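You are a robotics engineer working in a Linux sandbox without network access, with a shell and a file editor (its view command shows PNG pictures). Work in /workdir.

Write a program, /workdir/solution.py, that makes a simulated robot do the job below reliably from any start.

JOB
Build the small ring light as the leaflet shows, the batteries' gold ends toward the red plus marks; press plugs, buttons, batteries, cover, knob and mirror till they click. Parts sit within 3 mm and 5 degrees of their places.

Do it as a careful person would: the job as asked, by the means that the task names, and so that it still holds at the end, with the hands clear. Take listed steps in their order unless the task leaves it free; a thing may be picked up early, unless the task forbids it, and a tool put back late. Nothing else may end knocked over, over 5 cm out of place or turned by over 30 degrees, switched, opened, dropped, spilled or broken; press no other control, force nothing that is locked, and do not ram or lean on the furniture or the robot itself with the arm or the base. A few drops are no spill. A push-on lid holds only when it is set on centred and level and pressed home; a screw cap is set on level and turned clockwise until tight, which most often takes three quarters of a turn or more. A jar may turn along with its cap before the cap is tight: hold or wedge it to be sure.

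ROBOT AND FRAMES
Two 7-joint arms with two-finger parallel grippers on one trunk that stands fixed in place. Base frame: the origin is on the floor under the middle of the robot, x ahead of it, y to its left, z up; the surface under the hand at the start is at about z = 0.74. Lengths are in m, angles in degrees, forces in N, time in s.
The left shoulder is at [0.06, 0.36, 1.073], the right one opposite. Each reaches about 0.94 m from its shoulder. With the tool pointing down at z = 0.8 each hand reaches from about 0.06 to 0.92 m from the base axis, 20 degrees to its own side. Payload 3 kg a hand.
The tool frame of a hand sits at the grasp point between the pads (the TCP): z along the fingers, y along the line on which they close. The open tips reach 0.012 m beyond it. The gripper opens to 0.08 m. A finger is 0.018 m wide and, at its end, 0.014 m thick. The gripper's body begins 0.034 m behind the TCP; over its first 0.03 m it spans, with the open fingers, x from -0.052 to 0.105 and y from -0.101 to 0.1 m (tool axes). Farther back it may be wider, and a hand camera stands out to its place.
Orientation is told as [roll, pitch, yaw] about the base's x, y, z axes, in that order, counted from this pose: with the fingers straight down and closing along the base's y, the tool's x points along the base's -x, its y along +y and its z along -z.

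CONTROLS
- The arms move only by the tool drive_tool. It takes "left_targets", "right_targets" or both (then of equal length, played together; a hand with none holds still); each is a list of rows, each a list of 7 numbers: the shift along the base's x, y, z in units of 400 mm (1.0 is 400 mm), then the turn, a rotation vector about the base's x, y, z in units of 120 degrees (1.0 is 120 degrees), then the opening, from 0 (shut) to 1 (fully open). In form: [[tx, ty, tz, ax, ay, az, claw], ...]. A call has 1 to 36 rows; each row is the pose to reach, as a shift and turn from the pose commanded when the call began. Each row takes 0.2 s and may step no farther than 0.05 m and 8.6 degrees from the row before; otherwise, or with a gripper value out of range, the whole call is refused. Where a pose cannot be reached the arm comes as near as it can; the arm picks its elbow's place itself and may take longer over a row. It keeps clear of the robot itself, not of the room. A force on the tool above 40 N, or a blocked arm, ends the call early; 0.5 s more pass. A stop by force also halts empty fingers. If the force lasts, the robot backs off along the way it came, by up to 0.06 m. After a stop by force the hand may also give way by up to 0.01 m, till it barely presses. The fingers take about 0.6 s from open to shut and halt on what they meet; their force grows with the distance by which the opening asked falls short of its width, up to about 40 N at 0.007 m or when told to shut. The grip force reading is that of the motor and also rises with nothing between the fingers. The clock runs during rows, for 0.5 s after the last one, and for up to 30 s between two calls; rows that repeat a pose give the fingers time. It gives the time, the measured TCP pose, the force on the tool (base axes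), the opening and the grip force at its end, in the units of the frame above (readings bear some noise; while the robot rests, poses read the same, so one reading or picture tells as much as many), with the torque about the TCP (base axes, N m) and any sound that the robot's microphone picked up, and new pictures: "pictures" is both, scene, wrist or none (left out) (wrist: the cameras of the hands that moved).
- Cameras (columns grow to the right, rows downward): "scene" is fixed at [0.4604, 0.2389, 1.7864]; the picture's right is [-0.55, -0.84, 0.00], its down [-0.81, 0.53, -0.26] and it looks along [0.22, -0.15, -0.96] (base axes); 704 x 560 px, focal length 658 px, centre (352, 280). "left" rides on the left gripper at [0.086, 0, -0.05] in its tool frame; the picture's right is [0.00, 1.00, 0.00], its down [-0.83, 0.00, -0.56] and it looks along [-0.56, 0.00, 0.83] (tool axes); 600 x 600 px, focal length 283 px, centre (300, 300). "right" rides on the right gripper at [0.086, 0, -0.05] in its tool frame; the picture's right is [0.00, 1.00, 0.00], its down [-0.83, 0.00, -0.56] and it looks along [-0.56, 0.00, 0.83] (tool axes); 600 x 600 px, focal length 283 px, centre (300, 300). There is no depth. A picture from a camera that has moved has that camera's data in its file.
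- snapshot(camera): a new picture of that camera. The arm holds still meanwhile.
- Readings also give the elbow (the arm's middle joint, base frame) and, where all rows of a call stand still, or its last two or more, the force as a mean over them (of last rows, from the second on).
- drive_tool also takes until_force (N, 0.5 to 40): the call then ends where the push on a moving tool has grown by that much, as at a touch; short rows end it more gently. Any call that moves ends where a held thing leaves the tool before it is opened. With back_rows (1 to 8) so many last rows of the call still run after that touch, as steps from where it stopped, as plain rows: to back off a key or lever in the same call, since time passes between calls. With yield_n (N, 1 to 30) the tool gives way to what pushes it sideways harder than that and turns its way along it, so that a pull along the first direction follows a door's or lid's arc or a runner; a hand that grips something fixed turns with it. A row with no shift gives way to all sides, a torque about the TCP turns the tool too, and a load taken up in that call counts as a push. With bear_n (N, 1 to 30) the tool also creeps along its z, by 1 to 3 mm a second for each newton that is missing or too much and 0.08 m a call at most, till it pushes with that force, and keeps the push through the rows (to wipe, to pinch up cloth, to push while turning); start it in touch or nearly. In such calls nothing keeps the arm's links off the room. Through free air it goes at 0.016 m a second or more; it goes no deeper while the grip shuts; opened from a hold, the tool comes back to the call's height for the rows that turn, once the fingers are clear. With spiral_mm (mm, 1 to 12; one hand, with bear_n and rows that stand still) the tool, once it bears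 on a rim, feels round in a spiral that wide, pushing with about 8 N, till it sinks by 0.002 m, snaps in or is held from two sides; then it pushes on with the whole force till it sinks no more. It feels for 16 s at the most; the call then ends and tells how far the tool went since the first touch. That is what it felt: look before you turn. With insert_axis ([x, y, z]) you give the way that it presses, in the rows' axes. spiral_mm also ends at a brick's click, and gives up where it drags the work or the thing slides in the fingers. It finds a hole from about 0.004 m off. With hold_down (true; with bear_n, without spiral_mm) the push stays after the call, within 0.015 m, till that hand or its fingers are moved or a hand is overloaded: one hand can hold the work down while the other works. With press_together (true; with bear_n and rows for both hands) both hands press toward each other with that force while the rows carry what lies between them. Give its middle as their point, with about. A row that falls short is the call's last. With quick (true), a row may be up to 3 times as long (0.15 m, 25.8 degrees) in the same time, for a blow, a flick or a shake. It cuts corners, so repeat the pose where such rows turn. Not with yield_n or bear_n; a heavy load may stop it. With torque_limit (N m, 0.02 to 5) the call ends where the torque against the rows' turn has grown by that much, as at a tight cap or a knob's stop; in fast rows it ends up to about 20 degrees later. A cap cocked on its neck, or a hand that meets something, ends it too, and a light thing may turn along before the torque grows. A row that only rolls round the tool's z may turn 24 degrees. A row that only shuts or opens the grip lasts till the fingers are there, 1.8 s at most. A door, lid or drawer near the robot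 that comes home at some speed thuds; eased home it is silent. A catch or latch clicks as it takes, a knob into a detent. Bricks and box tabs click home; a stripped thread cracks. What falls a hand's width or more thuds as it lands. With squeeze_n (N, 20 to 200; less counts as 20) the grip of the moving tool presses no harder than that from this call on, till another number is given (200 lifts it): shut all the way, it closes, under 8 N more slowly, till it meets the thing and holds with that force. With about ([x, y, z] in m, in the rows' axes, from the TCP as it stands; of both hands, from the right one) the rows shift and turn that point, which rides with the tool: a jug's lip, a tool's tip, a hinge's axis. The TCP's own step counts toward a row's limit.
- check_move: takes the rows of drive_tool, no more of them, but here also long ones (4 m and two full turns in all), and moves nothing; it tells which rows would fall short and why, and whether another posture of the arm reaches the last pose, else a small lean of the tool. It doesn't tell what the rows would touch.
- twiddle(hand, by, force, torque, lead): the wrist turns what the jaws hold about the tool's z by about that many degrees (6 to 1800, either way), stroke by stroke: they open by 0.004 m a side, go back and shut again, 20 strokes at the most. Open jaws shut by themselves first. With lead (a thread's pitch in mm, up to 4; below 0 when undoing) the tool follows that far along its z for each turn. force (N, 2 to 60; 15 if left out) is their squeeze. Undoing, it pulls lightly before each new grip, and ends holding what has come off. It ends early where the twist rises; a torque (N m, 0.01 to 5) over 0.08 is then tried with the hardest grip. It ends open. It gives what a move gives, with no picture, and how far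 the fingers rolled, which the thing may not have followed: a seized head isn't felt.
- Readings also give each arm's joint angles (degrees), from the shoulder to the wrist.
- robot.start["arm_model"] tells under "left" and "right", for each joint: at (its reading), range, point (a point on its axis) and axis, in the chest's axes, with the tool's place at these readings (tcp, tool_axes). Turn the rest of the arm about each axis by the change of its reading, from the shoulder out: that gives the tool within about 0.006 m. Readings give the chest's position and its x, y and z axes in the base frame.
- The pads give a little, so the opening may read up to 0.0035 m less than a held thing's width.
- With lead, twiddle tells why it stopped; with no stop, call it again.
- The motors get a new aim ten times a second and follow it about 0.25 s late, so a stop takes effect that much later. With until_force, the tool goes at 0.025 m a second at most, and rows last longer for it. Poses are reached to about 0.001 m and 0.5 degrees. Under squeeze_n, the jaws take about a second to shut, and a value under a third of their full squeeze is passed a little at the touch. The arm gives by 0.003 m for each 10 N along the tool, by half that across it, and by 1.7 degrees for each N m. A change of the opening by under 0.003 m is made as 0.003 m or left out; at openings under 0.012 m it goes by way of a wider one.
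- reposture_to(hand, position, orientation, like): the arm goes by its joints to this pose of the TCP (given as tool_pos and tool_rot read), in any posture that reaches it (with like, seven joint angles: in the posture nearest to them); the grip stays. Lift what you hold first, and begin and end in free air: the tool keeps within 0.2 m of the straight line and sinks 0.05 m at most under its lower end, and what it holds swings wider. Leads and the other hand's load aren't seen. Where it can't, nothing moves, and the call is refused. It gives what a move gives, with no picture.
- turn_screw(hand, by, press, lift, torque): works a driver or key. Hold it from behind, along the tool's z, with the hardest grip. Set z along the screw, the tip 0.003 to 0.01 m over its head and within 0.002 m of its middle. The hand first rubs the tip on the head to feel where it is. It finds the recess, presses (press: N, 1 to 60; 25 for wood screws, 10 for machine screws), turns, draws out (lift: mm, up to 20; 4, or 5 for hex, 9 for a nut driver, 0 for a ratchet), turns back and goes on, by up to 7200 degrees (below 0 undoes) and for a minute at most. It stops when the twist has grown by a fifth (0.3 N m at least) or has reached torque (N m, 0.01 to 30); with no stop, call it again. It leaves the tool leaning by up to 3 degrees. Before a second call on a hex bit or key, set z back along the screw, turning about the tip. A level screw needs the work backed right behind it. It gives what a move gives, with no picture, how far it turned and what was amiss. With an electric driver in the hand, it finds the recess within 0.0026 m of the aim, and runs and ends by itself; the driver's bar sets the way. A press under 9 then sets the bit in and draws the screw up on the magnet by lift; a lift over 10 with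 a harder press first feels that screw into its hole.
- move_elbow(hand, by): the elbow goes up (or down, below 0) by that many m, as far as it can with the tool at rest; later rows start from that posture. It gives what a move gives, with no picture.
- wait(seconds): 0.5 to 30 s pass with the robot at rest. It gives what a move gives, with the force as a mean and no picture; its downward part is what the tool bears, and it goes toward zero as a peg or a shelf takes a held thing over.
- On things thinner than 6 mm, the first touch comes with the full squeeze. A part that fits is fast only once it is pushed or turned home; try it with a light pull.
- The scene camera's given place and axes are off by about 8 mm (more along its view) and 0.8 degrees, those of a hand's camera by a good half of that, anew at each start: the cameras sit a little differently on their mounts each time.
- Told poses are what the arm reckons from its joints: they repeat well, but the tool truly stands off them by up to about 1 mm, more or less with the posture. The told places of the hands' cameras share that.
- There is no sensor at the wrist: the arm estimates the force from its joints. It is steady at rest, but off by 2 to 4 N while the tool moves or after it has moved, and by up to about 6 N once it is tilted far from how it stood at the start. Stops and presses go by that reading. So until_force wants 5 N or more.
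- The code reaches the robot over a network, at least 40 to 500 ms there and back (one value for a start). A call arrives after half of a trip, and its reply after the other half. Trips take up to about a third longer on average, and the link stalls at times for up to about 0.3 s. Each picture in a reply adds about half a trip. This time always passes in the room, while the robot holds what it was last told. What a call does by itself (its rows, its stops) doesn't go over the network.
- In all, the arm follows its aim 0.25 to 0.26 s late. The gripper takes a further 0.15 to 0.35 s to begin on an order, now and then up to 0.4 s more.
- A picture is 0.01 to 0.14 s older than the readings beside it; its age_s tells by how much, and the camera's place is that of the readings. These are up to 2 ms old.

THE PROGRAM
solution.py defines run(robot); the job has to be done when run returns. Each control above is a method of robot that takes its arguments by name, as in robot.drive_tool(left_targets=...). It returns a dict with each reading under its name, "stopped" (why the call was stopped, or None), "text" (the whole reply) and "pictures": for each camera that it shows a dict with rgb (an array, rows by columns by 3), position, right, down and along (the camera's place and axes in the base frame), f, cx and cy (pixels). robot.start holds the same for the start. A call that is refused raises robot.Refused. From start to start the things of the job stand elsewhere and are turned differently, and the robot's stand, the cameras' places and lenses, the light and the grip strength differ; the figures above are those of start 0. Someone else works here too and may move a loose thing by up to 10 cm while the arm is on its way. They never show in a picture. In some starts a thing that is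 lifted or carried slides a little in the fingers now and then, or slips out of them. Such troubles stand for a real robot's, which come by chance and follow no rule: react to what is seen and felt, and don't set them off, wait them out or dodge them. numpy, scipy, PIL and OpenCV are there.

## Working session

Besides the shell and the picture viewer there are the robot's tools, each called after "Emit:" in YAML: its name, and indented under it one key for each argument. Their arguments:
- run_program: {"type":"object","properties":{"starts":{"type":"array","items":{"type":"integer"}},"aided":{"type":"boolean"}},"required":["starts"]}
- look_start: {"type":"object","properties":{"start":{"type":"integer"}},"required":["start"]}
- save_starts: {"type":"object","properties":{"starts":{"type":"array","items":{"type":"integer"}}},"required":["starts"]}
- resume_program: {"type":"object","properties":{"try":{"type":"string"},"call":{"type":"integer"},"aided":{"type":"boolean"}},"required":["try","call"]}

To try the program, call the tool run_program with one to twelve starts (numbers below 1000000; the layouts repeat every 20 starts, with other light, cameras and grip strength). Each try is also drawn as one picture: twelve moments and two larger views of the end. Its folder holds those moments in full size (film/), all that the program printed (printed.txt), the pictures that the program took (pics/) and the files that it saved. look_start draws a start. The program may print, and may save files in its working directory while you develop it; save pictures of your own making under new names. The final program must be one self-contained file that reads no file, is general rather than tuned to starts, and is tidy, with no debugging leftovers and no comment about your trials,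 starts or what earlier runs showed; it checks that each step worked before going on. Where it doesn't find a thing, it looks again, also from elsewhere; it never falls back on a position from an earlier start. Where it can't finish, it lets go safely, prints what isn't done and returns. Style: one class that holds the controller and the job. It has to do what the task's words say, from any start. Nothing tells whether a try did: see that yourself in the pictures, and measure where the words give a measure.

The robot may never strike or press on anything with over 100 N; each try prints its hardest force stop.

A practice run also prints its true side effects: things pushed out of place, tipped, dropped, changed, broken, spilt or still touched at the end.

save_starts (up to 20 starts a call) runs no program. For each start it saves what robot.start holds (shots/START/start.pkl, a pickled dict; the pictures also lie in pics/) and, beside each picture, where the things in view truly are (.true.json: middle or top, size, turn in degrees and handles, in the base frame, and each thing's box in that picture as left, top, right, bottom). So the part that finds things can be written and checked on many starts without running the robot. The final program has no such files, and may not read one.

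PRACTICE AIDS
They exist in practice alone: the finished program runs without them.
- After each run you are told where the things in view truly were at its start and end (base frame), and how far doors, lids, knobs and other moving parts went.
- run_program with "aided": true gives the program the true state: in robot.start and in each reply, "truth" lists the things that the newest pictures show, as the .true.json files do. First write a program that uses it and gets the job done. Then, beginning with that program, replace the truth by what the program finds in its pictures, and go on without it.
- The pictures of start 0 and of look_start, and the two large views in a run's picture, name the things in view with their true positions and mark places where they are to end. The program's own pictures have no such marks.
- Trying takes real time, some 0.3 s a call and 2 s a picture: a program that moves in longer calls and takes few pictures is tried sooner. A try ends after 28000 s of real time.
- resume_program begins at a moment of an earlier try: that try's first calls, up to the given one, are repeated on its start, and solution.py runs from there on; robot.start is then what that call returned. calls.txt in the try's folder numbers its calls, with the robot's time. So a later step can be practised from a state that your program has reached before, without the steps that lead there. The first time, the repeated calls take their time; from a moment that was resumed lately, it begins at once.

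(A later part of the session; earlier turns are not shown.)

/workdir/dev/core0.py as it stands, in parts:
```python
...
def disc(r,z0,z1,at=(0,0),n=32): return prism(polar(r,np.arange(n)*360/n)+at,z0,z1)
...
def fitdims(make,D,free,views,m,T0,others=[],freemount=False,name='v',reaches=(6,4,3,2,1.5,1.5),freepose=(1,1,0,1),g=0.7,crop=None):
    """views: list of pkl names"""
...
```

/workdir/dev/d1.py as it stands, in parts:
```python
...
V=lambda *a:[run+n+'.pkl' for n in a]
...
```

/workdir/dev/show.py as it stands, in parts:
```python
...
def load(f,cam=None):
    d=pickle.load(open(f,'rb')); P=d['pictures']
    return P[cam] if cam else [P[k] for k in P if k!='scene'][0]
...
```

```bash
cd /workdir; cat dev/core0.py; cat dev/geo.py; cat dev/show.py
```

```text
from geo import *
def prism(xy,z0,z1):
    xy=np.asarray(xy,float); return np.r_[np.c_[xy,np.full(len(xy),z0)],np.c_[xy,np.full(len(xy),z1)]]
def polar(r,a): a=np.radians(a); return np.stack([r*np.cos(a),r*np.sin(a)],-1)
def disc(r,z0,z1,at=(0,0),n=32): return prism(polar(r,np.arange(n)*360/n)+at,z0,z1)
def box(x0,x1,y0,y1,z0,z1): return prism([(x0,y0),(x1,y0),(x1,y1),(x0,y1)],z0,z1)
def arc(r0,r1,a0,a1,z0,z1,n):
    a=np.linspace(a0,a1,n+1); return [prism(np.r_[polar(r0,a[i:i+2]),polar(r1,a[i:i+2])],z0,z1) for i in range(n)]
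def turn(V,a): return V@Rz(a).T
def flat(pieces):
    return np.concatenate([v for m,v in pieces])*1e-3
def pose(x,y,z,yaw):
    T=np.eye(4); T[:3,:3]=Rz(yaw); T[:3,3]=x,y,z; return T
def app(T,P): return P@T[:3,:3].T+T[:3,3]
SS=3
def outline(cam,bodies,use,gap=2.5):
    """bodies: list of (pieces,T) in painting order. returns samples for body `use`"""
    lab=np.zeros((600*SS,600*SS),np.uint8); ids={}; segs=[]
    for b,(pieces,T) in enumerate(bodies):
        W=app(T,flat(pieces)); dep=(W-cam.t)@cam.R[:,2]; uv=cam.proj(W); o=0
        for m,v in pieces:
            sl=slice(o,o+len(v)); o+=len(v)
            if dep[sl].min()<0.005: continue
            h=cv2.convexHull(uv[sl].astype(np.float32),returnPoints=False)[:,0]+sl.start
            k=ids.setdefault((b,m),len(ids)+1) if m!='block' else 255
            cv2.fillConvexPoly(lab,np.round(((uv[h]+.5)*SS-.5)*16).astype(np.int32),k,8,4)
            if b==use and m!='block': segs.append(np.c_[h,np.roll(h,-1),np.full(len(h),k)])
        if b==use: UV=uv
    if not segs: return None
    S=np.concatenate(segs); d=UV[S[:,1]]-UV[S[:,0]]; L=np.linalg.norm(d,axis=1)
    cum=np.r_[0,np.cumsum(np.minimum(L,3000))]; s=np.arange(1,cum[-1],2.0); i=np.searchsorted(cum,s)-1; t=(s-cum[i])/L[i]
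    p=UV[S[i,0]]+d[i]*t[:,None]; n=np.c_[d[i,1],-d[i,0]]/L[i,None]
    ok=((p>6)&(p<593)).all(1); i,t,p,n=i[ok],t[ok],p[ok],n[ok]
    def at(o): q=np.round((p+n*o+.5)*SS-.5).astype(int); return lab[q[:,1],q[:,0]]
    k=S[i,2]
    ok=(at(-.6)==k)&(at(-1.8)==k)&(at(.6)!=k)&(at(gap)==at(.6))&(at(.6)!=255)&(at(4)!=255)
    dep=(app(bodies[use][1],flat(bodies[use][0]))-cam.t)@cam.R[:,2]; da,db=dep[S[i,0]],dep[S[i,1]]
    t=t*da/(t*da+(1-t)*db)
    return S[i,0][ok],S[i,1][ok],t[ok],p[ok],n[ok]
def edges(cam,p,n,reach):
    s=np.arange(-reach-1,reach+1.01,.25); q=(p[:,None]+n[:,None]*s[None,:,None]).astype(np.float32)
    im=cv2.GaussianBlur(cam.rgb.astype(np.float32),(0,0),.6)
    c=cv2.remap(im,q[...,0],q[...,1],cv2.INTER_CUBIC)
    g=np.linalg.norm(c[:,6:]-c[:,:-6],axis=2); s=s[3:-3]
    j=np.argmax(g[:,1:-1]*np.exp(-.5*(s[1:-1]/reach/1.5)**2),1)+1; r=np.arange(len(p))
    for _ in range(2): j=np.clip(j+np.argmax([g[r,j-1],g[r,j],g[r,j+1]],0)-1,1,len(s)-2)
    a,b,c=g[r,j-1],g[r,j],g[r,j+1]; ok=(b>=a)&(b>=c)&(b>10)
    return s[j]+.25*.5*(a-c)/np.minimum(a-2*b+c,-1e-6),ok,b
def tool(p):
    A=np.array([p['right'],p['down'],p['along']]).T; u,_,v=np.linalg.svd(A); A=u@v
    a=np.arctan2(.5616,.8275); M=np.array([[0,1,0],[-np.cos(a),0,-np.sin(a)],[-np.sin(a),0,np.cos(a)]]).T
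    T=np.eye(4); T[:3,:3]=A@M.T; T[:3,3]=p['position']-T[:3,:3]@[.086,0,-.05]; return T
def hand(gap):
    out=[]
    for s in(1,-1):
        g=gap*500
        for v in (box(-10,10,g-2,g+15,-9.5,12),np.r_[box(-10,10,g+7,g+16,-9,-8),box(-11.5,11.5,g+12,g+25,-30,-25)],box(-12,12,g,g+27,-42,-30)):
            out.append(('block',v*[1,s,1]))
    out.append(('block',box(-22,22,-100,100,-60,-36)))
    return out
def fitdims(make,D,free,views,m,T0,others=[],freemount=False,name='v',reaches=(6,4,3,2,1.5,1.5),freepose=(1,1,0,1),g=0.7,crop=None):
    """views: list of pkl names"""
    ds=[pickle.load(open(v,'rb')) for v in views]; pics=[[q for k,q in d['pictures'].items() if k!='scene'][0] for d in ds]
    gaps=[d[[k for k in d['pictures'] if k!='scene'][0]+'_finger_gap'] for d in ds]
    x=np.r_[T0,m,[D[k] for k in free]]; x0=x.copy()
    def state(x):
        d=dict(D); d.update(zip(free,x[10:])); return make(d),pose(*x[:4]),[Cam(p,x[4:10]) for p in pics]
    for reach in reaches:
        pieces,T,cams=state(x); obs=[]
        for c,p,gp in zip(cams,pics,gaps):
            o=outline(c,others+[(pieces,T),(hand(gp),tool(p))],len(others))
            if o is None or not len(o[0]): obs.append(None); continue
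            a,b,t,q,n=o; s,ok,st=edges(c,q,n,reach); e=q+n*s[:,None]; gr=c.rgb.mean(2).astype(np.float32)
            f=lambda u:cv2.remap(gr,u[:,None,0].astype(np.float32),u[:,None,1].astype(np.float32),1)[:,0]
            i_,o_=f(e-2*n),f(e+2*n); pol=(i_-o_)/(i_+o_+1)
            obs.append((a[ok],b[ok],t[ok,None],e[ok],n[ok],pol[ok]))
        N=sum(len(o[0]) for o in obs if o)
        def res(x):
            pieces,T,cams=state(x); W=app(T,flat(pieces))
            r=[((c.proj(W[o[0]]*(1-o[2])+W[o[1]]*o[2])-o[3])*o[4]).sum(1)+(x[10+free.index('bias')]*o[5] if 'bias' in free else 0) for c,o in zip(cams,obs) if o]
            return np.concatenate(r+[(x-x0)[:4]*np.where(freepose,.01,1e6),(x-x0)[4:10]*(np.array([10,10,10,10,10,10]) if freemount else 1e7),(x-x0)[10:]*.3])
        x,r=gn(res,x,np.r_[[1e-6]*3,1e-4,[1e-6]*6,[1e-3]*len(free)],iters=3,c=reach/5,nrob=N)
    print(name,'N',N,'med',np.median(abs(r[:N])).round(3),'pose',x[:4].round(5),'mount',(x[4:7]*1e3).round(2),np.degrees(x[7:10]).round(3))
    print('   ',{k:round(float(v),2) for k,v in zip(free,x[10:])})
    if crop:
        k0=0; ims=[]
        for c,o in zip(cams,obs):
            if not o: continue
            rr=r[k0:k0+len(o[0])]; k0+=len(o[0]); im=(c.rgb[...,::-1]//2+64).astype(np.uint8)
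            for u,v in zip(o[3],rr): cv2.circle(im,(int(u[0]),int(u[1])),2,tuple(int(q) for q in (np.clip([128-v*200,255-abs(v)*300,128+v*200],0,255))),-1)
            ims.append(im)
        cv2.imwrite('../tmp/r.png',np.vstack([np.hstack(ims[i:i+3]) for i in (0,3)]))
    pieces,T,cams=state(x); ims=[]
    for c,p,gp in zip(cams,pics,gaps):
        o=outline(c,others+[(pieces,T),(hand(gp),tool(p))],len(others))
        if o is None or not len(o[0]): continue
        q=o[3]; lo=q.min(0)-8; hi=q.max(0)+8; k=600/max(hi-lo); M=np.array([[k,0,-lo[0]*k],[0,k,-lo[1]*k]])
        im=cv2.warpAffine((255*(c.rgb[...,::-1]/255.)**g).astype(np.uint8),M,(600,600),flags=cv2.INTER_CUBIC)
        for u in (q-lo)*k: cv2.circle(im,(int(u[0]*16),int(u[1]*16)),12,(255,0,255),-1,16,4)
        ims.append(im)
    ims=ims[:6]
    while len(ims)%3: ims.append(ims[0]*0)
    cv2.imwrite(f'../tmp/{name}.png',np.vstack([np.hstack(ims[i:i+3]) for i in range(0,len(ims),3)]))
    d=dict(D); d.update(zip(free,x[10:])); return x[:4],x[4:10],d
import pickle,cv2,numpy as np
from scipy.spatial.transform import Rotation as Rot
from scipy.optimize import least_squares
def load(f,cam=None):
    d=pickle.load(open(f,'rb')); P=d['pictures']
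    return P[cam] if cam else [P[k] for k in P if k!='scene'][0]
class Cam:
    def __init__(s,p,m=np.zeros(6),k=(0,0,0,0)):
        A=np.array([p['right'],p['down'],p['along']]).T
        u,_,v=np.linalg.svd(A); A=u@v
        s.t=np.array(p['position'])+A@m[:3]; s.R=A@Rot.from_rotvec(m[3:6]).as_matrix()
        s.f=p['f']*(1+k[0]); s.c=np.array([p['cx']+k[1],p['cy']+k[2]])-0.5; s.rgb=p['rgb']; s.k=k[3]
    def proj(s,X):
        q=(np.asarray(X)-s.t)@s.R; u=q[...,:2]/q[...,2:]
        u=u*(1+s.k*(u**2).sum(-1,keepdims=True))
        return u*s.f+s.c
    def back(s,uv,z):
        uv=np.asarray(uv,float); d=np.concatenate([(uv-s.c)/s.f,np.ones(uv.shape[:-1]+(1,))],-1)@s.R.T
        return s.t+d*((z-s.t[2])/d[...,2])[...,None]
def Rz(a): return Rot.from_euler('z',a,degrees=True).as_matrix()
def ortho(cam,c,yaw,z,half,res,g=1):
    # up = local +x, left = local +y
    n=int(2*half/res); a=half-(np.arange(n)+.5)*res
    X,Y=np.meshgrid(a,a,indexing='ij'); P=np.stack([X,Y,0*X],-1)@Rz(yaw).T+[c[0],c[1],z]
    uv=cam.proj(P).astype(np.float32)
    im=cv2.remap(cam.rgb,uv[...,0],uv[...,1],cv2.INTER_CUBIC)
    return (255*(im/255.)**g).astype(np.uint8)[...,::-1].copy()
def gn(res,x,steps,iters=8,c=0.5,nrob=None,verbose=False):
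    x=np.array(x,float)
    for it in range(iters):
        r=res(x); J=np.stack([(res(x+np.eye(len(x))[i]*steps[i])-r)/steps[i] for i in range(len(x))],1)
        w=1/(1+(r/c)**2)
        if nrob is not None: w[nrob:]=1
        x-=np.linalg.solve(J.T@(J*w[:,None])+1e-12*np.eye(len(x)),J.T@(w*r))
    return x,res(x)
import pickle,sys,cv2,numpy as np
def load(f,cam=None):
    d=pickle.load(open(f,'rb')); P=d['pictures']
    return P[cam] if cam else [P[k] for k in P if k!='scene'][0]
def gam(im,g): return (255*(im/255.)**g).astype(np.uint8)
if __name__=='__main__':
    run=sys.argv[1]; sc=float(sys.argv[2]); g=float(sys.argv[3]); ims=[]
    for n in sys.argv[4:]:
        im=load(f'{run}/{n}.pkl')['rgb'][::-1,::-1,::-1]
        im=cv2.resize(gam(im,g),None,fx=sc,fy=sc,interpolation=cv2.INTER_CUBIC)
        cv2.putText(im,n,(5,20),0,.7,(0,0,255),2); ims.append(im)
    k=2 if len(ims)<=4 else 3
    k=min(k,len(ims))
    while len(ims)%k: ims.append(ims[0]*0)
    cv2.imwrite('tmp/v.png',np.vstack([np.hstack(ims[i:i+k]) for i in range(0,len(ims),k)]))
```

```bash
cd /workdir; cat dev/d1.py; cat dev/d3.py; cat dev/d4.py; cat dev/d5.py
```

```text
from core0 import *
run='../runs/004_start11/'; m=np.load('../tmp/mL11.npy')
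V=lambda *a:[run+n+'.pkl' for n in a]
def housing(d):
    P=[('k',box(-d['end'],-d['pl0'],-d['pw'],d['pw'],0,d['pt'])),('k',box(-100,-78,-d['nw'],d['nw'],0,d['nt']))]
    P+=[('red',box(-x-a,-x+a,-d['py']-b,-d['py']+b,d['pt'],d['pz'])) for x in(d['p1'],d['p2']) for a,b in((d['pa'],d['pb']),(d['pb'],d['pa']))]
    P+=[('k',v) for v in arc(d['ri'],d['ro'],0,360,0,4,72)+arc(d['ri'],d['ri']+1.5,0,360,0,d['hi'],72)+arc(d['ro']-1.5,d['ro'],0,360,0,d['ho'],72)]
    P+=[('k',turn(box(0,d['ri']+.5,-d['sw'],d['sw'],0,d['sh']),a)) for a in(0,120,240)]
    P+=[('k',disc(d['hr'],0,d['hh'])),('k',disc(3.5,0,18))]
    P+=[('grey',disc(d['wr'],d['wz']-.01,d['wz'],(-d['kx'],0)))]
    P+=[('block',disc(3.3,d['wz'],16,(-d['kx'],0)))]
    for s in(1,-1):
        P+=[('k',box(-d['b1'],-d['b0'],d['bw']-2.5,d['bw'],0,d['bh'])*[1,s,1])]
        P+=[('k',box(-d['b1'],-d['b1']+3,13,d['bw'],0,d['bh'])*[1,s,1]),('k',box(-d['b0']-3,-d['b0'],13,d['bw'],0,d['bh'])*[1,s,1])]
    P+=[('gold',np.r_[disc(d['qr'],14,d['q1'],polar(d['qR'],a),16),disc(d['qt'],14,d['qh'],polar(d['qR'],a),16)]) for a in(0,120,240)]
    return P
D=dict(end=176,pl0=85,pw=37,pt=3,nw=30,nt=3,py=9,pz=3.3,p1=101,p2=119,pa=5,pb=1.3,ri=50,ro=83,hi=12,ho=12,sw=4.5,sh=8,hr=14,hh=12,wr=9,wz=5,kx=154,b0=88,b1=132,bw=30.5,bh=23,qr=3.5,q1=25,qt=2.3,qh=27,qR=66)
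if __name__=='__main__':
    T,m2,D=fitdims(housing,D,list(D),V('Lb0','Lb2','Lc0','Lc2','Lc4','Ld2','La0','La1','La2','La3','La4','Lb1','Lb3','Lb4','Lc1','Lc3','Ld0','Ld1'),m,[.5706,-.0101,.74,11],freepose=(1,1,1,1),name='v')
    pickle.dump((T,D),open('../tmp/H.pkl','wb'))
from d1 import *
m=np.load('../tmp/mL11.npy')
def board(d):
    P=[('g',v) for v in arc(d['r0'],d['r1'],-d['a'],d['a'],-d['t'],0,24)]
    P+=[('y',turn(box(r-d['l'],r+d['l'],-d['w'],d['w'],0,d['lh']),s*(d['a0']+i*d['da']))) for r in(d['ra'],d['rb']) for s in(1,-1) for i in range(5)]
    P+=[('k',box(d['c0'],d['c1'],-d['cw'],d['cw'],0,d['ch']))]
    return P
D=dict(r0=53,r1=79,a=55,t=3,l=2.2,w=2.2,lh=1,a0=11,da=8,ra=60,rb=72,c0=60,c1=72,cw=8,ch=7,bias=0.3)
VV=V('Lg1','Lg0','Lf0','Lf1','Lf2','Lf3','Lf4','Le0','Lg2')
T,_,D=fitdims(board,D,list(D),VV,m,[.512-.0547,.299+.0047,.7555,-4],freepose=(1,1,1,1),name='b')
def plug(d): return [('y',disc(d['r2'],0,1.2)),('r',disc(d['r'],1.2,d['h'])),('k',disc(d['ri'],d['h']-.01,d['h']))]
D=dict(r=8.5,r2=8.3,h=9,ri=4.25,bias=.3)
fitdims(plug,D,list(D)[:-1],V('Lg3','Lg4','Lf0','Lf1','Le0','Lg2','Lf2','Lg1'),m,[.517,.1685,.7455,0],freepose=(1,1,1,0),name='p')
def knob(d): return [('r',np.r_[disc(d['r'],0,d['h']-1),disc(d['r2'],0,d['h'])])]
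D=dict(r=10.3,r2=9.5,h=14)
fitdims(knob,D,list(D),V('Lg3','Lg4','Lf0','Lf1','Le0','Lg2','Lf2','Lc4','Lb0'),m,[.446,.1735,.7455,0],freepose=(1,1,1,0),name='k')
def cyl(r,y0,y1): v=disc(r,y0,y1,n=24); return v[:,[0,2,1]]
def batt(d): return [('b',cyl(d['r'],d['s'],d['l'])),('y',cyl(d['r'],-d['l'],d['s']))]
D=dict(r=7,l=24.5,s=-9)
fitdims(batt,D,list(D),V('Lg2','Lg4','Lg1','Lf0','Lf1','Le0','Lf2','Lf3','Lf4'),m,[.432,.2535,.7565,-4],freepose=(1,1,1,1),name='t')
ims=[cv2.imread(f'../tmp/{n}.png')[:600] for n in 'bpkt']; cv2.imwrite('../tmp/v.png',cv2.resize(np.vstack(ims),None,fx=.7,fy=.7,interpolation=cv2.INTER_AREA))
from d1 import *
m=np.load('../tmp/mR11.npy')
def diff(d): return [('w',v) for v in arc(d['r0'],d['r1'],-d['a'],d['a'],d['h']-2,d['h'],24)+arc(d['r0'],d['r0']+1.5,-d['a'],d['a'],0,d['h'],24)+arc(d['r1']-1.5,d['r1'],-d['a'],d['a'],0,d['h'],24)]
D=dict(r0=53.3,r1=78.5,a=55.4,h=13)
o=[([('block',v) for _,v in diff(D)],pose(.511-.054,-.371+.002,.7435,-2))]
fitdims(diff,D,list(D),V('Rg0','Re0','Rf2','Rf1','Rf0','Rf3','Rf4','Rg1','Rg2','Rg3'),m,[.579-.054,-.345+.003,.7435,-3],freepose=(1,1,1,1),name='b')
def button(d): return [('r',np.r_[disc(d['r0'],0,.1),disc(d['r'],d['h']-3,d['h']-1),disc(d['r2'],d['h']-1,d['h'])])]
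D=dict(r0=10.5,r=10.8,r2=10,h=10)
fitdims(button,D,list(D),V('Rg3','Rg2','Re0','Rf2','Rf3','Rf4','Ra0','Ra1'),m,[.535,-.213,.7435,0],freepose=(1,1,1,0),name='p')
D=dict(r0=23,r=23,r2=22,h=10)
fitdims(button,D,list(D),V('Rg2','Rg4','Re0','Rf2','Rf3','Rf4','Rf1','Rf0','Ra0'),m,[.459,-.262,.7445,0],freepose=(1,1,1,0),name='k',reaches=(20,14,10,6,4,3,2,1.5))
def cover(d):
    def rr(a,b,r,z0,z1): return np.concatenate([disc(r,z0,z1,((a-r)*i,(b-r)*j),12) for i in(1,-1) for j in(1,-1)])
    return [('g',np.r_[rr(d['a'],d['b'],d['r'],d['h']-d['t'],d['h']-1),rr(d['a']-d['c'],d['b']-d['c'],d['r'],d['h']-1,d['h'])])]
D=dict(a=23.5,b=32,r=2,h=10,t=9,c=.6)
fitdims(cover,D,['a','b','r','t','c'],V('Rg1','Rg4','Re0','Rf2','Rf3','Rf4','Rf1','Rf0','Rg2'),m,[.452,-.372,.7435,-3],freepose=(1,1,1,1),name='t')
ims=[cv2.imread(f'../tmp/{n}.png')[:600] for n in 'bpkt']; cv2.imwrite('../tmp/v.png',cv2.resize(np.vstack(ims),None,fx=.7,fy=.7,interpolation=cv2.INTER_AREA))
from d1 import *
def pads(d,gap):
    out=[]; g=gap*500
    for s in(1,-1):
        out.append(('k',np.r_[box(-d['xt'],d['xt'],g,g+d['y1'],11.99,12),box(-d['a'],d['a'],g,g+d['y1'],d['zc'],d['zc']+.01),box(-d['a'],d['a'],g,g+d['y0'],d['z0'],d['z0']+.01)]*[1,s,1]))
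        out.append(('block',box(-9,9,g-2.5,g+.5,-6,10)*[1,s,1]))
    return out
PAD=dict(a=8.75,y1=8.8,y0=8.8,xt=5,zc=8.5,z0=-5.3)
def joint(h,names,pnames,m,T,D,P,freepad,reaches,zfix):
    ds=[pickle.load(open(run+n+'.pkl','rb')) for n in names+pnames]; K=list(P)
    x=np.r_[T,m,[P[k] for k in K]]; x0=x.copy(); H=housing(D); HV=flat(H)
    for reach in reaches:
        obs=[]
        for i,d in enumerate(ds):
            p=d['pictures'][h]; g=d[h+'_finger_gap']; c=Cam(p,x[4:10])
            for kind in(0,1):
                if kind==0 and i>=len(names): continue
                a,b,t,q,n=outline(c,[(pads(dict(zip(K,x[10:])),g),tool(p))],0) if kind else outline(c,[(H,pose(*x[:4])),(hand(g),tool(p))],0)
                s,ok,st=edges(c,q,n,reach); obs.append((p,kind,g,tool(p),a[ok],b[ok],t[ok,None],(q+n*s[:,None])[ok],n[ok]))
        def res(x):
            r=[]
            for p,kind,g,T,a,b,t,q,n in obs:
                W=app(T,flat(pads(dict(zip(K,x[10:])),g))) if kind else app(pose(*x[:4]),HV)
                r.append(((Cam(p,x[4:10]).proj(W[a]*(1-t)+W[b]*t)-q)*n).sum(1)-.3)
            return np.concatenate(r+[(x-x0)[10:]*(.5 if freepad else 1e4),[(x[2]-x0[2])*(1e7 if zfix else 0)]])
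        N=sum(len(o[4]) for o in obs)
        x,r=gn(res,x,[1e-6]*3+[1e-4]+[1e-6]*6+[1e-3]*len(K),iters=3,c=reach/4,nrob=N)
    k=0; rp=[]
    for o in obs:
        if o[1]: rp.append(r[k:k+len(o[4])])
        k+=len(o[4])
    print(h,x[:4].round(5),(x[4:7]*1e3).round(2),np.degrees(x[7:10]).round(3),dict(zip(K,x[10:].round(2).tolist())),np.median(abs(r)).round(3),np.median(abs(np.concatenate(rp))).round(3))
    return x[:4],x[4:10],dict(zip(K,x[10:]))
if __name__=='__main__':
    T,D=pickle.load(open('../tmp/H2.pkl','rb'))
    m=np.load('../tmp/mL11.npy')
    LN=['La0','La2','La4','Lb0','Lb2','Lb4','Lc0','Lc2','Lc4','Ld2']
    T,m,P=joint('left',LN,['Lo0','Lo1','Lo2','Lg4','Le0','Lf1'],m,T,D,PAD,1,(4,3,2,1.5,1.5),1)
    pickle.dump(P,open('../tmp/P.pkl','wb'))
    joint('left',['La1','La2','La3'],[],m,T,D,P,0,(3,2,1.5,1.5),0)
    joint('left',['Lb0','Lb2','Lb4'],[],m,T,D,P,0,(3,2,1.5,1.5),0)
    joint('left',['La2','Lc2'],[],m,T,D,P,0,(3,2,1.5,1.5),0)
    T,m,P=joint('right',['Ra0','Ra1','Ra2','Ra3','Ra4','Re0'],[],np.array([0,0,0,0,0,0.]),T,D,P,0,(25,20,14,10,6,4,3,2,1.5,1.5),0)
    np.save('../tmp/mR11.npy',m)
```

View /workdir/start0/pics/000_scene.png

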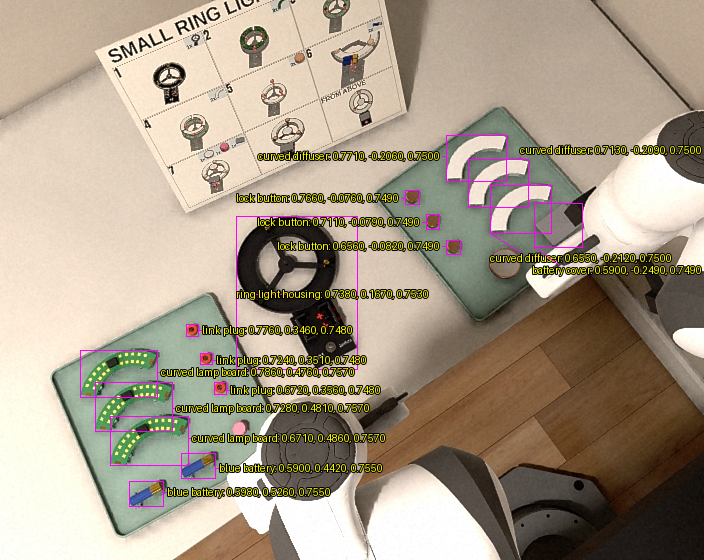

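```bash
cd /workdir; ls runs/004_start11 runs/006_start11 runs/003_start0; python3 dev/show.py runs/004_start11 0.8 0.8 La2 Le0 Lf2 Re0 Rf2 Rg2; python3 -c "
import pickle;print(pickle.load(open('tmp/H2.pkl','rb')));print(pickle.load(open('tmp/P.pkl','rb')))"; cat dev/e2.py
```

```text
runs/003_start0:
calls.txt
film
film.png
h0.pkl
h1.pkl
h2.pkl
h3.pkl
h4.pkl
h5.pkl
leaf0.pkl
leaf1.pkl
leaf2.pkl
leaf3.pkl
leaf4.pkl
pics
printed.txt
solution.py
t0.pkl
t1.pkl
t2.pkl
t3.pkl
u0.pkl
u1.pkl
u2.pkl

runs/004_start11:
La0.pkl
La1.pkl
La2.pkl
La3.pkl
La4.pkl
Lb0.pkl
Lb1.pkl
Lb2.pkl
Lb3.pkl
Lb4.pkl
Lc0.pkl
Lc1.pkl
Lc2.pkl
Lc3.pkl
Lc4.pkl
Ld0.pkl
Ld1.pkl
Ld2.pkl
Le0.pkl
Lf0.pkl
Lf1.pkl
Lf2.pkl
Lf3.pkl
Lf4.pkl
Lg0.pkl
Lg1.pkl
Lg2.pkl
Lg3.pkl
Lg4.pkl
Lo0.pkl
Lo1.pkl
Lo2.pkl
Lo3.pkl
Ra0.pkl
Ra1.pkl
Ra2.pkl
Ra3.pkl
Ra4.pkl
Re0.pkl
Rf0.pkl
Rf1.pkl
Rf2.pkl
Rf3.pkl
Rf4.pkl
Rg0.pkl
Rg1.pkl
Rg2.pkl
Rg3.pkl
Rg4.pkl
calls.txt
film
film.png
pics
printed.txt
solution.py

runs/006_start11:
b0.pkl
b1.pkl
b2.pkl
b3.pkl
b4.pkl
calls.txt
film
film.png
p1.pkl
p2.pkl
p3.pkl
p4.pkl
pics
printed.txt
solution.py
(array([ 5.71313178e-01, -9.87354337e-03,  7.41906718e-01,  1.11739245e+01]), {'end': np.float64(175.60084317737517), 'pl0': np.float64(82.21423033747121), 'pw': np.float64(36.49866007499478), 'pt': np.float64(3.743532640287213), 'nw': np.float64(29.981852730516366), 'nt': np.float64(3.234594977588732), 'py': np.float64(8.013740184295322), 'pz': np.float64(4.431927159505774), 'p1': np.float64(102.91626768868672), 'p2': np.float64(121.12671086417808), 'pa': np.float64(4.402983842656718), 'pb': np.float64(1.128522106721892), 'ri': np.float64(49.99127730223791), 'ro': np.float64(81.9625343068909), 'hi': np.float64(10.11294479306326), 'ho': np.float64(10.164511314892355), 'sw': np.float64(4.723164141474209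), 'sh': np.float64(5.857592171988107), 'hr': np.float64(13.935440778636584), 'hh': np.float64(9.515964363643548), 'wr': np.float64(7.930532343112995), 'wz': np.float64(8.117321438672123), 'kx': np.float64(156.10434950695424), 'b0': np.float64(90.95978593122307), 'b1': np.float64(132.97310500786705), 'bw': np.float64(29.31978254353518), 'bh': np.float64(23.920645351283707), 'qr': np.float64(3.966649584500919), 'q1': np.float64(23.58710444078374), 'qt': np.float64(2.663776623602711), 'qh': np.float64(25.250956702267466), 'qR': np.float64(66.03568714044698), 'bias': np.float64(0.3939910543906521)})
{'a': np.float64(9.561651933871898), 'y1': np.float64(8.964888382528839), 'y0': np.float64(8.983372097728756), 'xt': np.float64(6.540939791609433), 'zc': np.float64(9.687032508611768), 'z0': np.float64(-4.66996187364826)}
def run(robot):
    b=B(robot)
    b.go('right',[0.45,-0.4,1.0],ori())
    for i,y in enumerate([-110,-55,0,55,110]):
        b.at('left',[0.56,-0.01,0.87],ori(0,0,y),f'La{i}')
    for i,y in enumerate([90,45,0,-45,-90]):
        b.at('left',[0.56,-0.01,0.80],ori(0,0,y),f'Lb{i}')
    for i,y in enumerate([-90,-45,0,45,90]):
        b.at('left',[0.46,-0.03,0.79],ori(0,0,y),f'Lc{i}')
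    b.at('left',[0.53,-0.03,0.79],ori(0,0,11),'Ld0')
    b.at('left',[0.50,-0.03,0.79],ori(0,0,11),'Ld1')
    b.at('left',[0.62,-0.01,0.81],ori(0,0,11),'Ld2')
    b.at('left',[0.51,0.28,0.87],ori(0,0,0),'Le0')
    for i,y in enumerate([-110,-55,0,55,110]):
        b.at('left',[0.52,0.29,0.80],ori(0,0,y),f'Lf{i}')
    b.at('left',[0.58,0.30,0.79],ori(0,0,0),'Lg0')
    b.at('left',[0.51,0.30,0.79],ori(0,0,0),'Lg1')
    b.at('left',[0.47,0.25,0.79],ori(0,0,0),'Lg2')
    b.at('left',[0.55,0.17,0.78],ori(0,0,0),'Lg3')
    b.at('left',[0.46,0.17,0.78],ori(0,0,0),'Lg4')
    for i,o in enumerate([0.75,0.5,0.25,0.0]):
        b.at('left',[0.46,0.17,0.9],ori(0,0,0),f'Lo{i}',o)
    b.go('left',[0.45,0.4,1.0],ori(),1)
    for i,y in enumerate([-110,-55,0,55,110]):
        b.at('right',[0.56,-0.01,0.87],ori(0,0,y),f'Ra{i}')
    b.at('right',[0.53,-0.28,0.87],ori(0,0,0),'Re0')
    for i,y in enumerate([-110,-55,0,55,110]):
        b.at('right',[0.52,-0.31,0.80],ori(0,0,y),f'Rf{i}')
    b.at('right',[0.58,-0.34,0.79],ori(0,0,0),'Rg0')
    b.at('right',[0.50,-0.37,0.79],ori(0,0,0),'Rg1')
    b.at('right',[0.50,-0.25,0.79],ori(0,0,0),'Rg2')
    b.at('right',[0.57,-0.21,0.78],ori(0,0,0),'Rg3')
    b.at('right',[0.43,-0.30,0.775],ori(0,0,0),'Rg4')
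```

View /workdir/tmp/v.png

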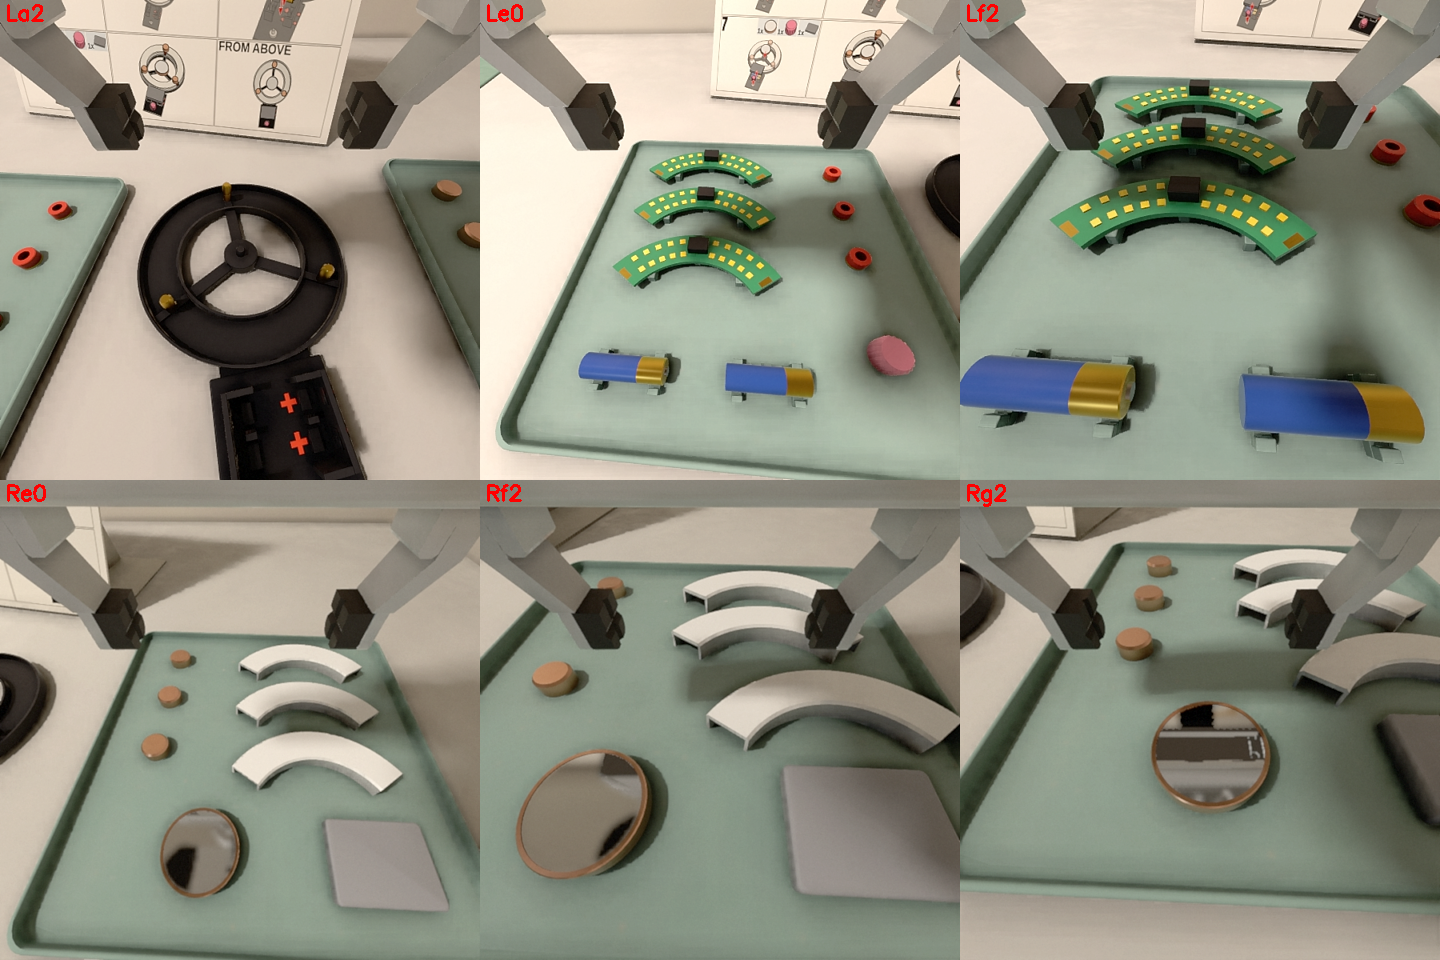

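```bash
cd /workdir/dev; cat > d8.py <<'E'
from d1 import *
m=np.load('../tmp/mR11.npy')
def mir(d): return [('r',np.r_[disc(d['r0'],0,.1),disc(d['r'],1,d['h']-.7),disc(d['r2'],d['h']-.7,d['h'])]),('m',disc(d['ri'],d['h']-.01,d['h']))]
D=dict(r0=23,r=24,r2=23.5,h=8,ri=22)
for T0 in ([.460,-.259,.7445,0],):
    T,_,D=fitdims(lambda d:mir(d)[1:],D,['ri'],V('Rg2','Rg4','Re0','Rf2','Rf3','Rf4','Rf1','Rf0'),m,T0,freepose=(1,1,1,0),name='k',reaches=(10,6,4,3,2,1.5))
    print(T)
E
OMP_NUM_THREADS=1 python3 d8.py; cd ..; python3 - <<'E'
import pickle,cv2,numpy as np
ims=[]
for n,c in (('Rg4',None),('Rf2',None),('Rg2',None)):
    d=pickle.load(open(f'runs/004_start11/{n}.pkl','rb')); im=d['pictures']['right']['rgb'][::-1,::-1,::-1]
    ims.append(im)
cv2.imwrite('tmp/v.png',np.vstack([np.hstack(ims),cv2.imread('tmp/k.png')[:600]]))
E
```

```text
k N 1089 med 0.486 pose [ 0.46074 -0.2578   0.74529 -0.     ] mount [-1.22  1.28  1.79] [-0.217 -0.469  0.194]
    {'ri': 24.15}
[ 4.60741165e-01 -2.57795100e-01  7.45291482e-01 -3.06311566e-13]
```

View /workdir/tmp/v.png

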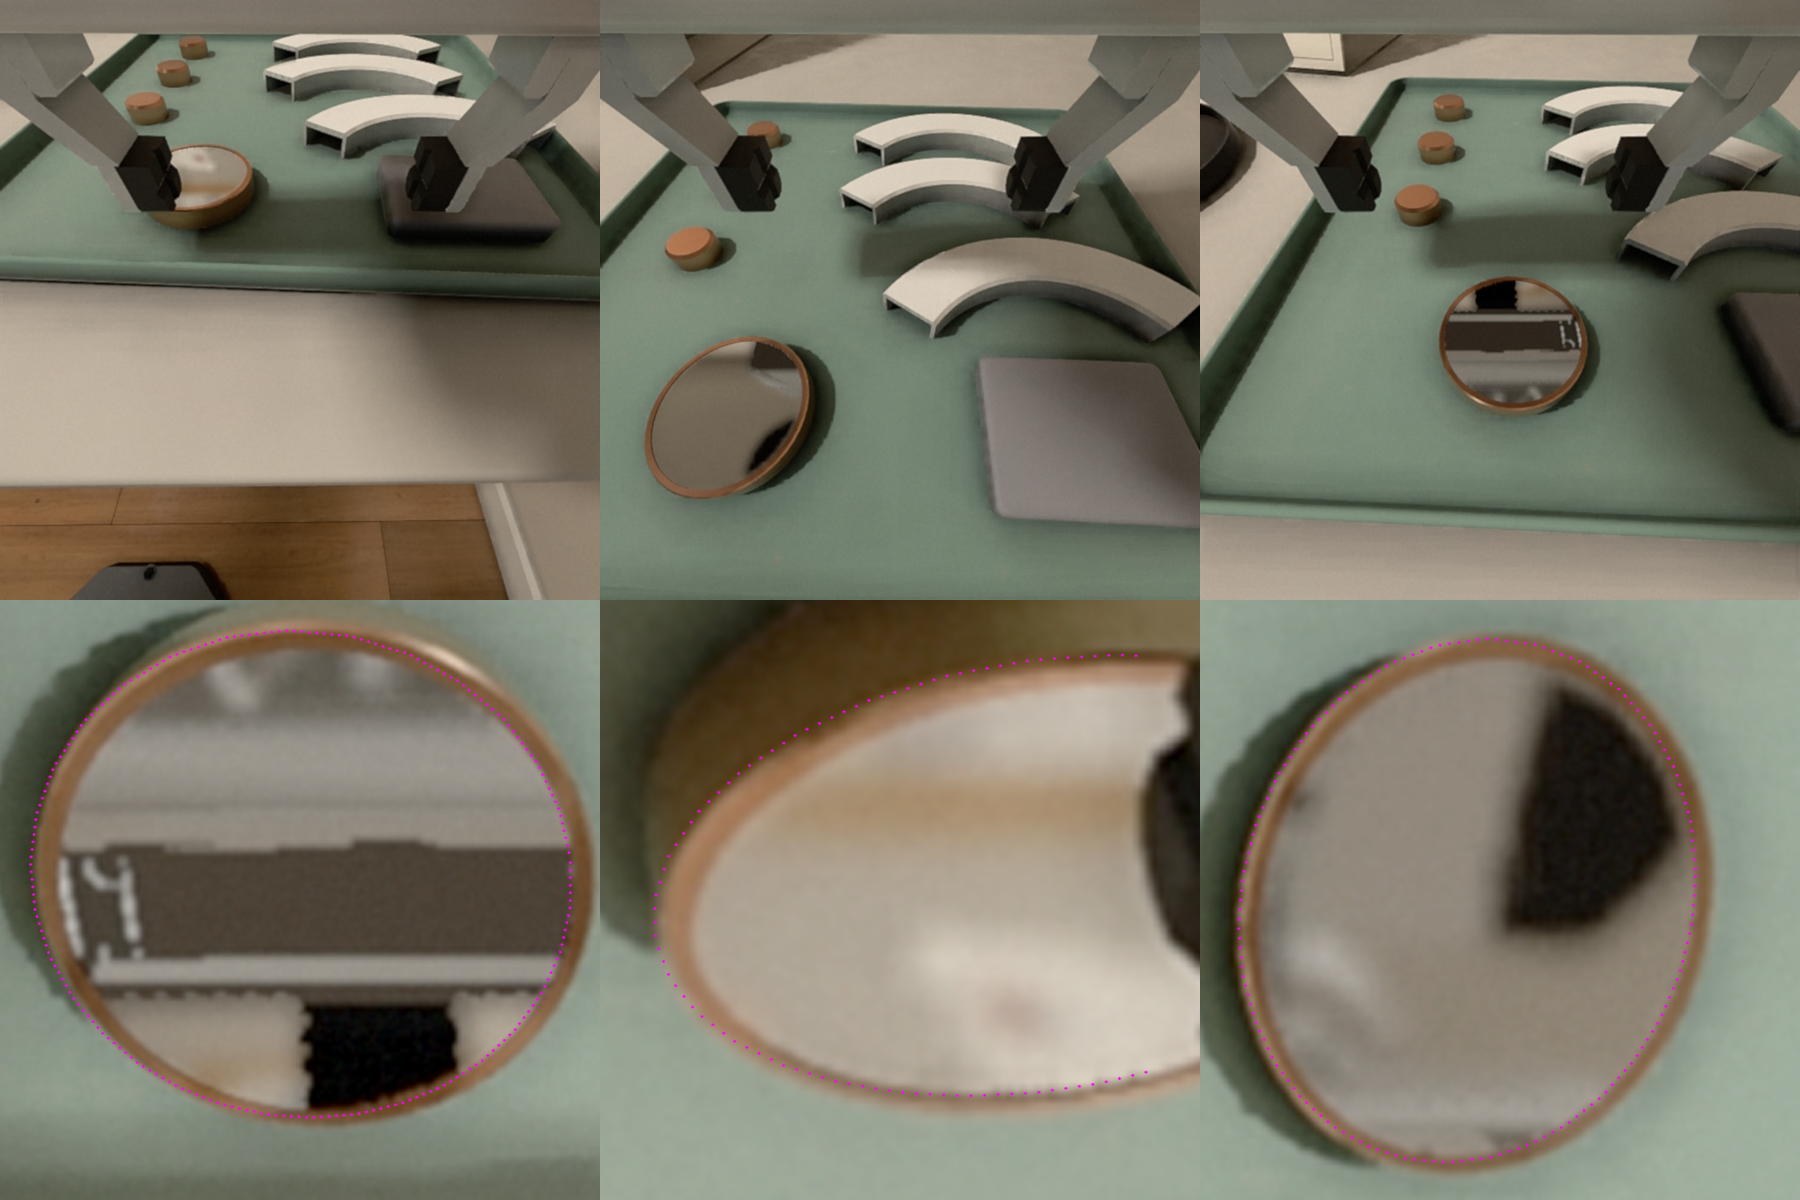

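```bash
cd /workdir/dev; cat > d8.py <<'E'
from d1 import *
import core0
m=np.load('../tmp/mR11.npy')
SG=[1]
def edges(cam,p,n,reach):
    s=np.arange(-reach-1,reach+1.01,.25); q=(p[:,None]+n[:,None]*s[None,:,None]).astype(np.float32)
    im=cv2.GaussianBlur(cam.rgb.astype(np.float32),(0,0),.6)
    c=cv2.remap(im,q[...,0],q[...,1],cv2.INTER_CUBIC); c=SG[0]*(c[...,0]-c[...,1]*1.0)
    g=c[:,:-6]-c[:,6:]; s=s[3:-3]
    j=np.argmax(g[:,1:-1],1)+1; r=np.arange(len(p))
    a,b,c=g[r,j-1],g[r,j],g[r,j+1]; ok=(b>=a)&(b>=c)&(b>6)
    return s[j]+.25*.5*(a-c)/np.minimum(a-2*b+c,-1e-6),ok,b
core0.edges=edges
def mir(d): return [('r',np.r_[disc(d['r0'],0,.1,n=64),disc(d['r'],1,d['h']-.7,n=64),disc(d['r2'],d['h']-.7,d['h'],n=64)]),('m',disc(d['ri'],d['h']-.01,d['h'],n=64))]
D=dict(r0=23,r=24,r2=23.5,h=8,ri=22)
VV=V('Rg2','Rg4','Re0','Rf2','Rf3','Rf4','Rf1','Rf0')
SG[0]=-1
T,_,D=fitdims(lambda d:mir(d)[1:],D,['ri'],VV,m,[.460,-.259,.7445,0],freepose=(1,1,1,0),name='k',reaches=(10,6,4,3,2,1.5))
SG[0]=1
D['h']=(T[2]-.7446)*1e3+8; T[2]=.7446; D.update(r0=24,r=25,r2=24.5); print(D)
T,_,D=fitdims(lambda d:mir(d)[:1],D,['r','r0','r2','h'],VV,m,T,freepose=(1,1,0,0),name='p',reaches=(6,4,3,2,1.5))
cv2.imwrite('../tmp/v.png',np.vstack([cv2.imread(f'../tmp/{n}.png')[:600] for n in 'kp']))
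E
OMP_NUM_THREADS=1 python3 d8.py
```

```text
k N 1296 med 0.303 pose [ 0.46084 -0.25655  0.74568 -0.     ] mount [-1.22  1.28  1.79] [-0.217 -0.469  0.194]
    {'ri': 22.98}
{'r0': 24, 'r': 25, 'r2': 24.5, 'h': np.float64(9.078971426851094), 'ri': np.float64(22.977950758276158)}
p N 1297 med 0.298 pose [ 0.46089 -0.2566   0.7446  -0.     ] mount [-1.22  1.28  1.79] [-0.217 -0.469  0.194]
    {'r': 24.94, 'r0': 24.92, 'r2': 24.36, 'h': 9.6}
```

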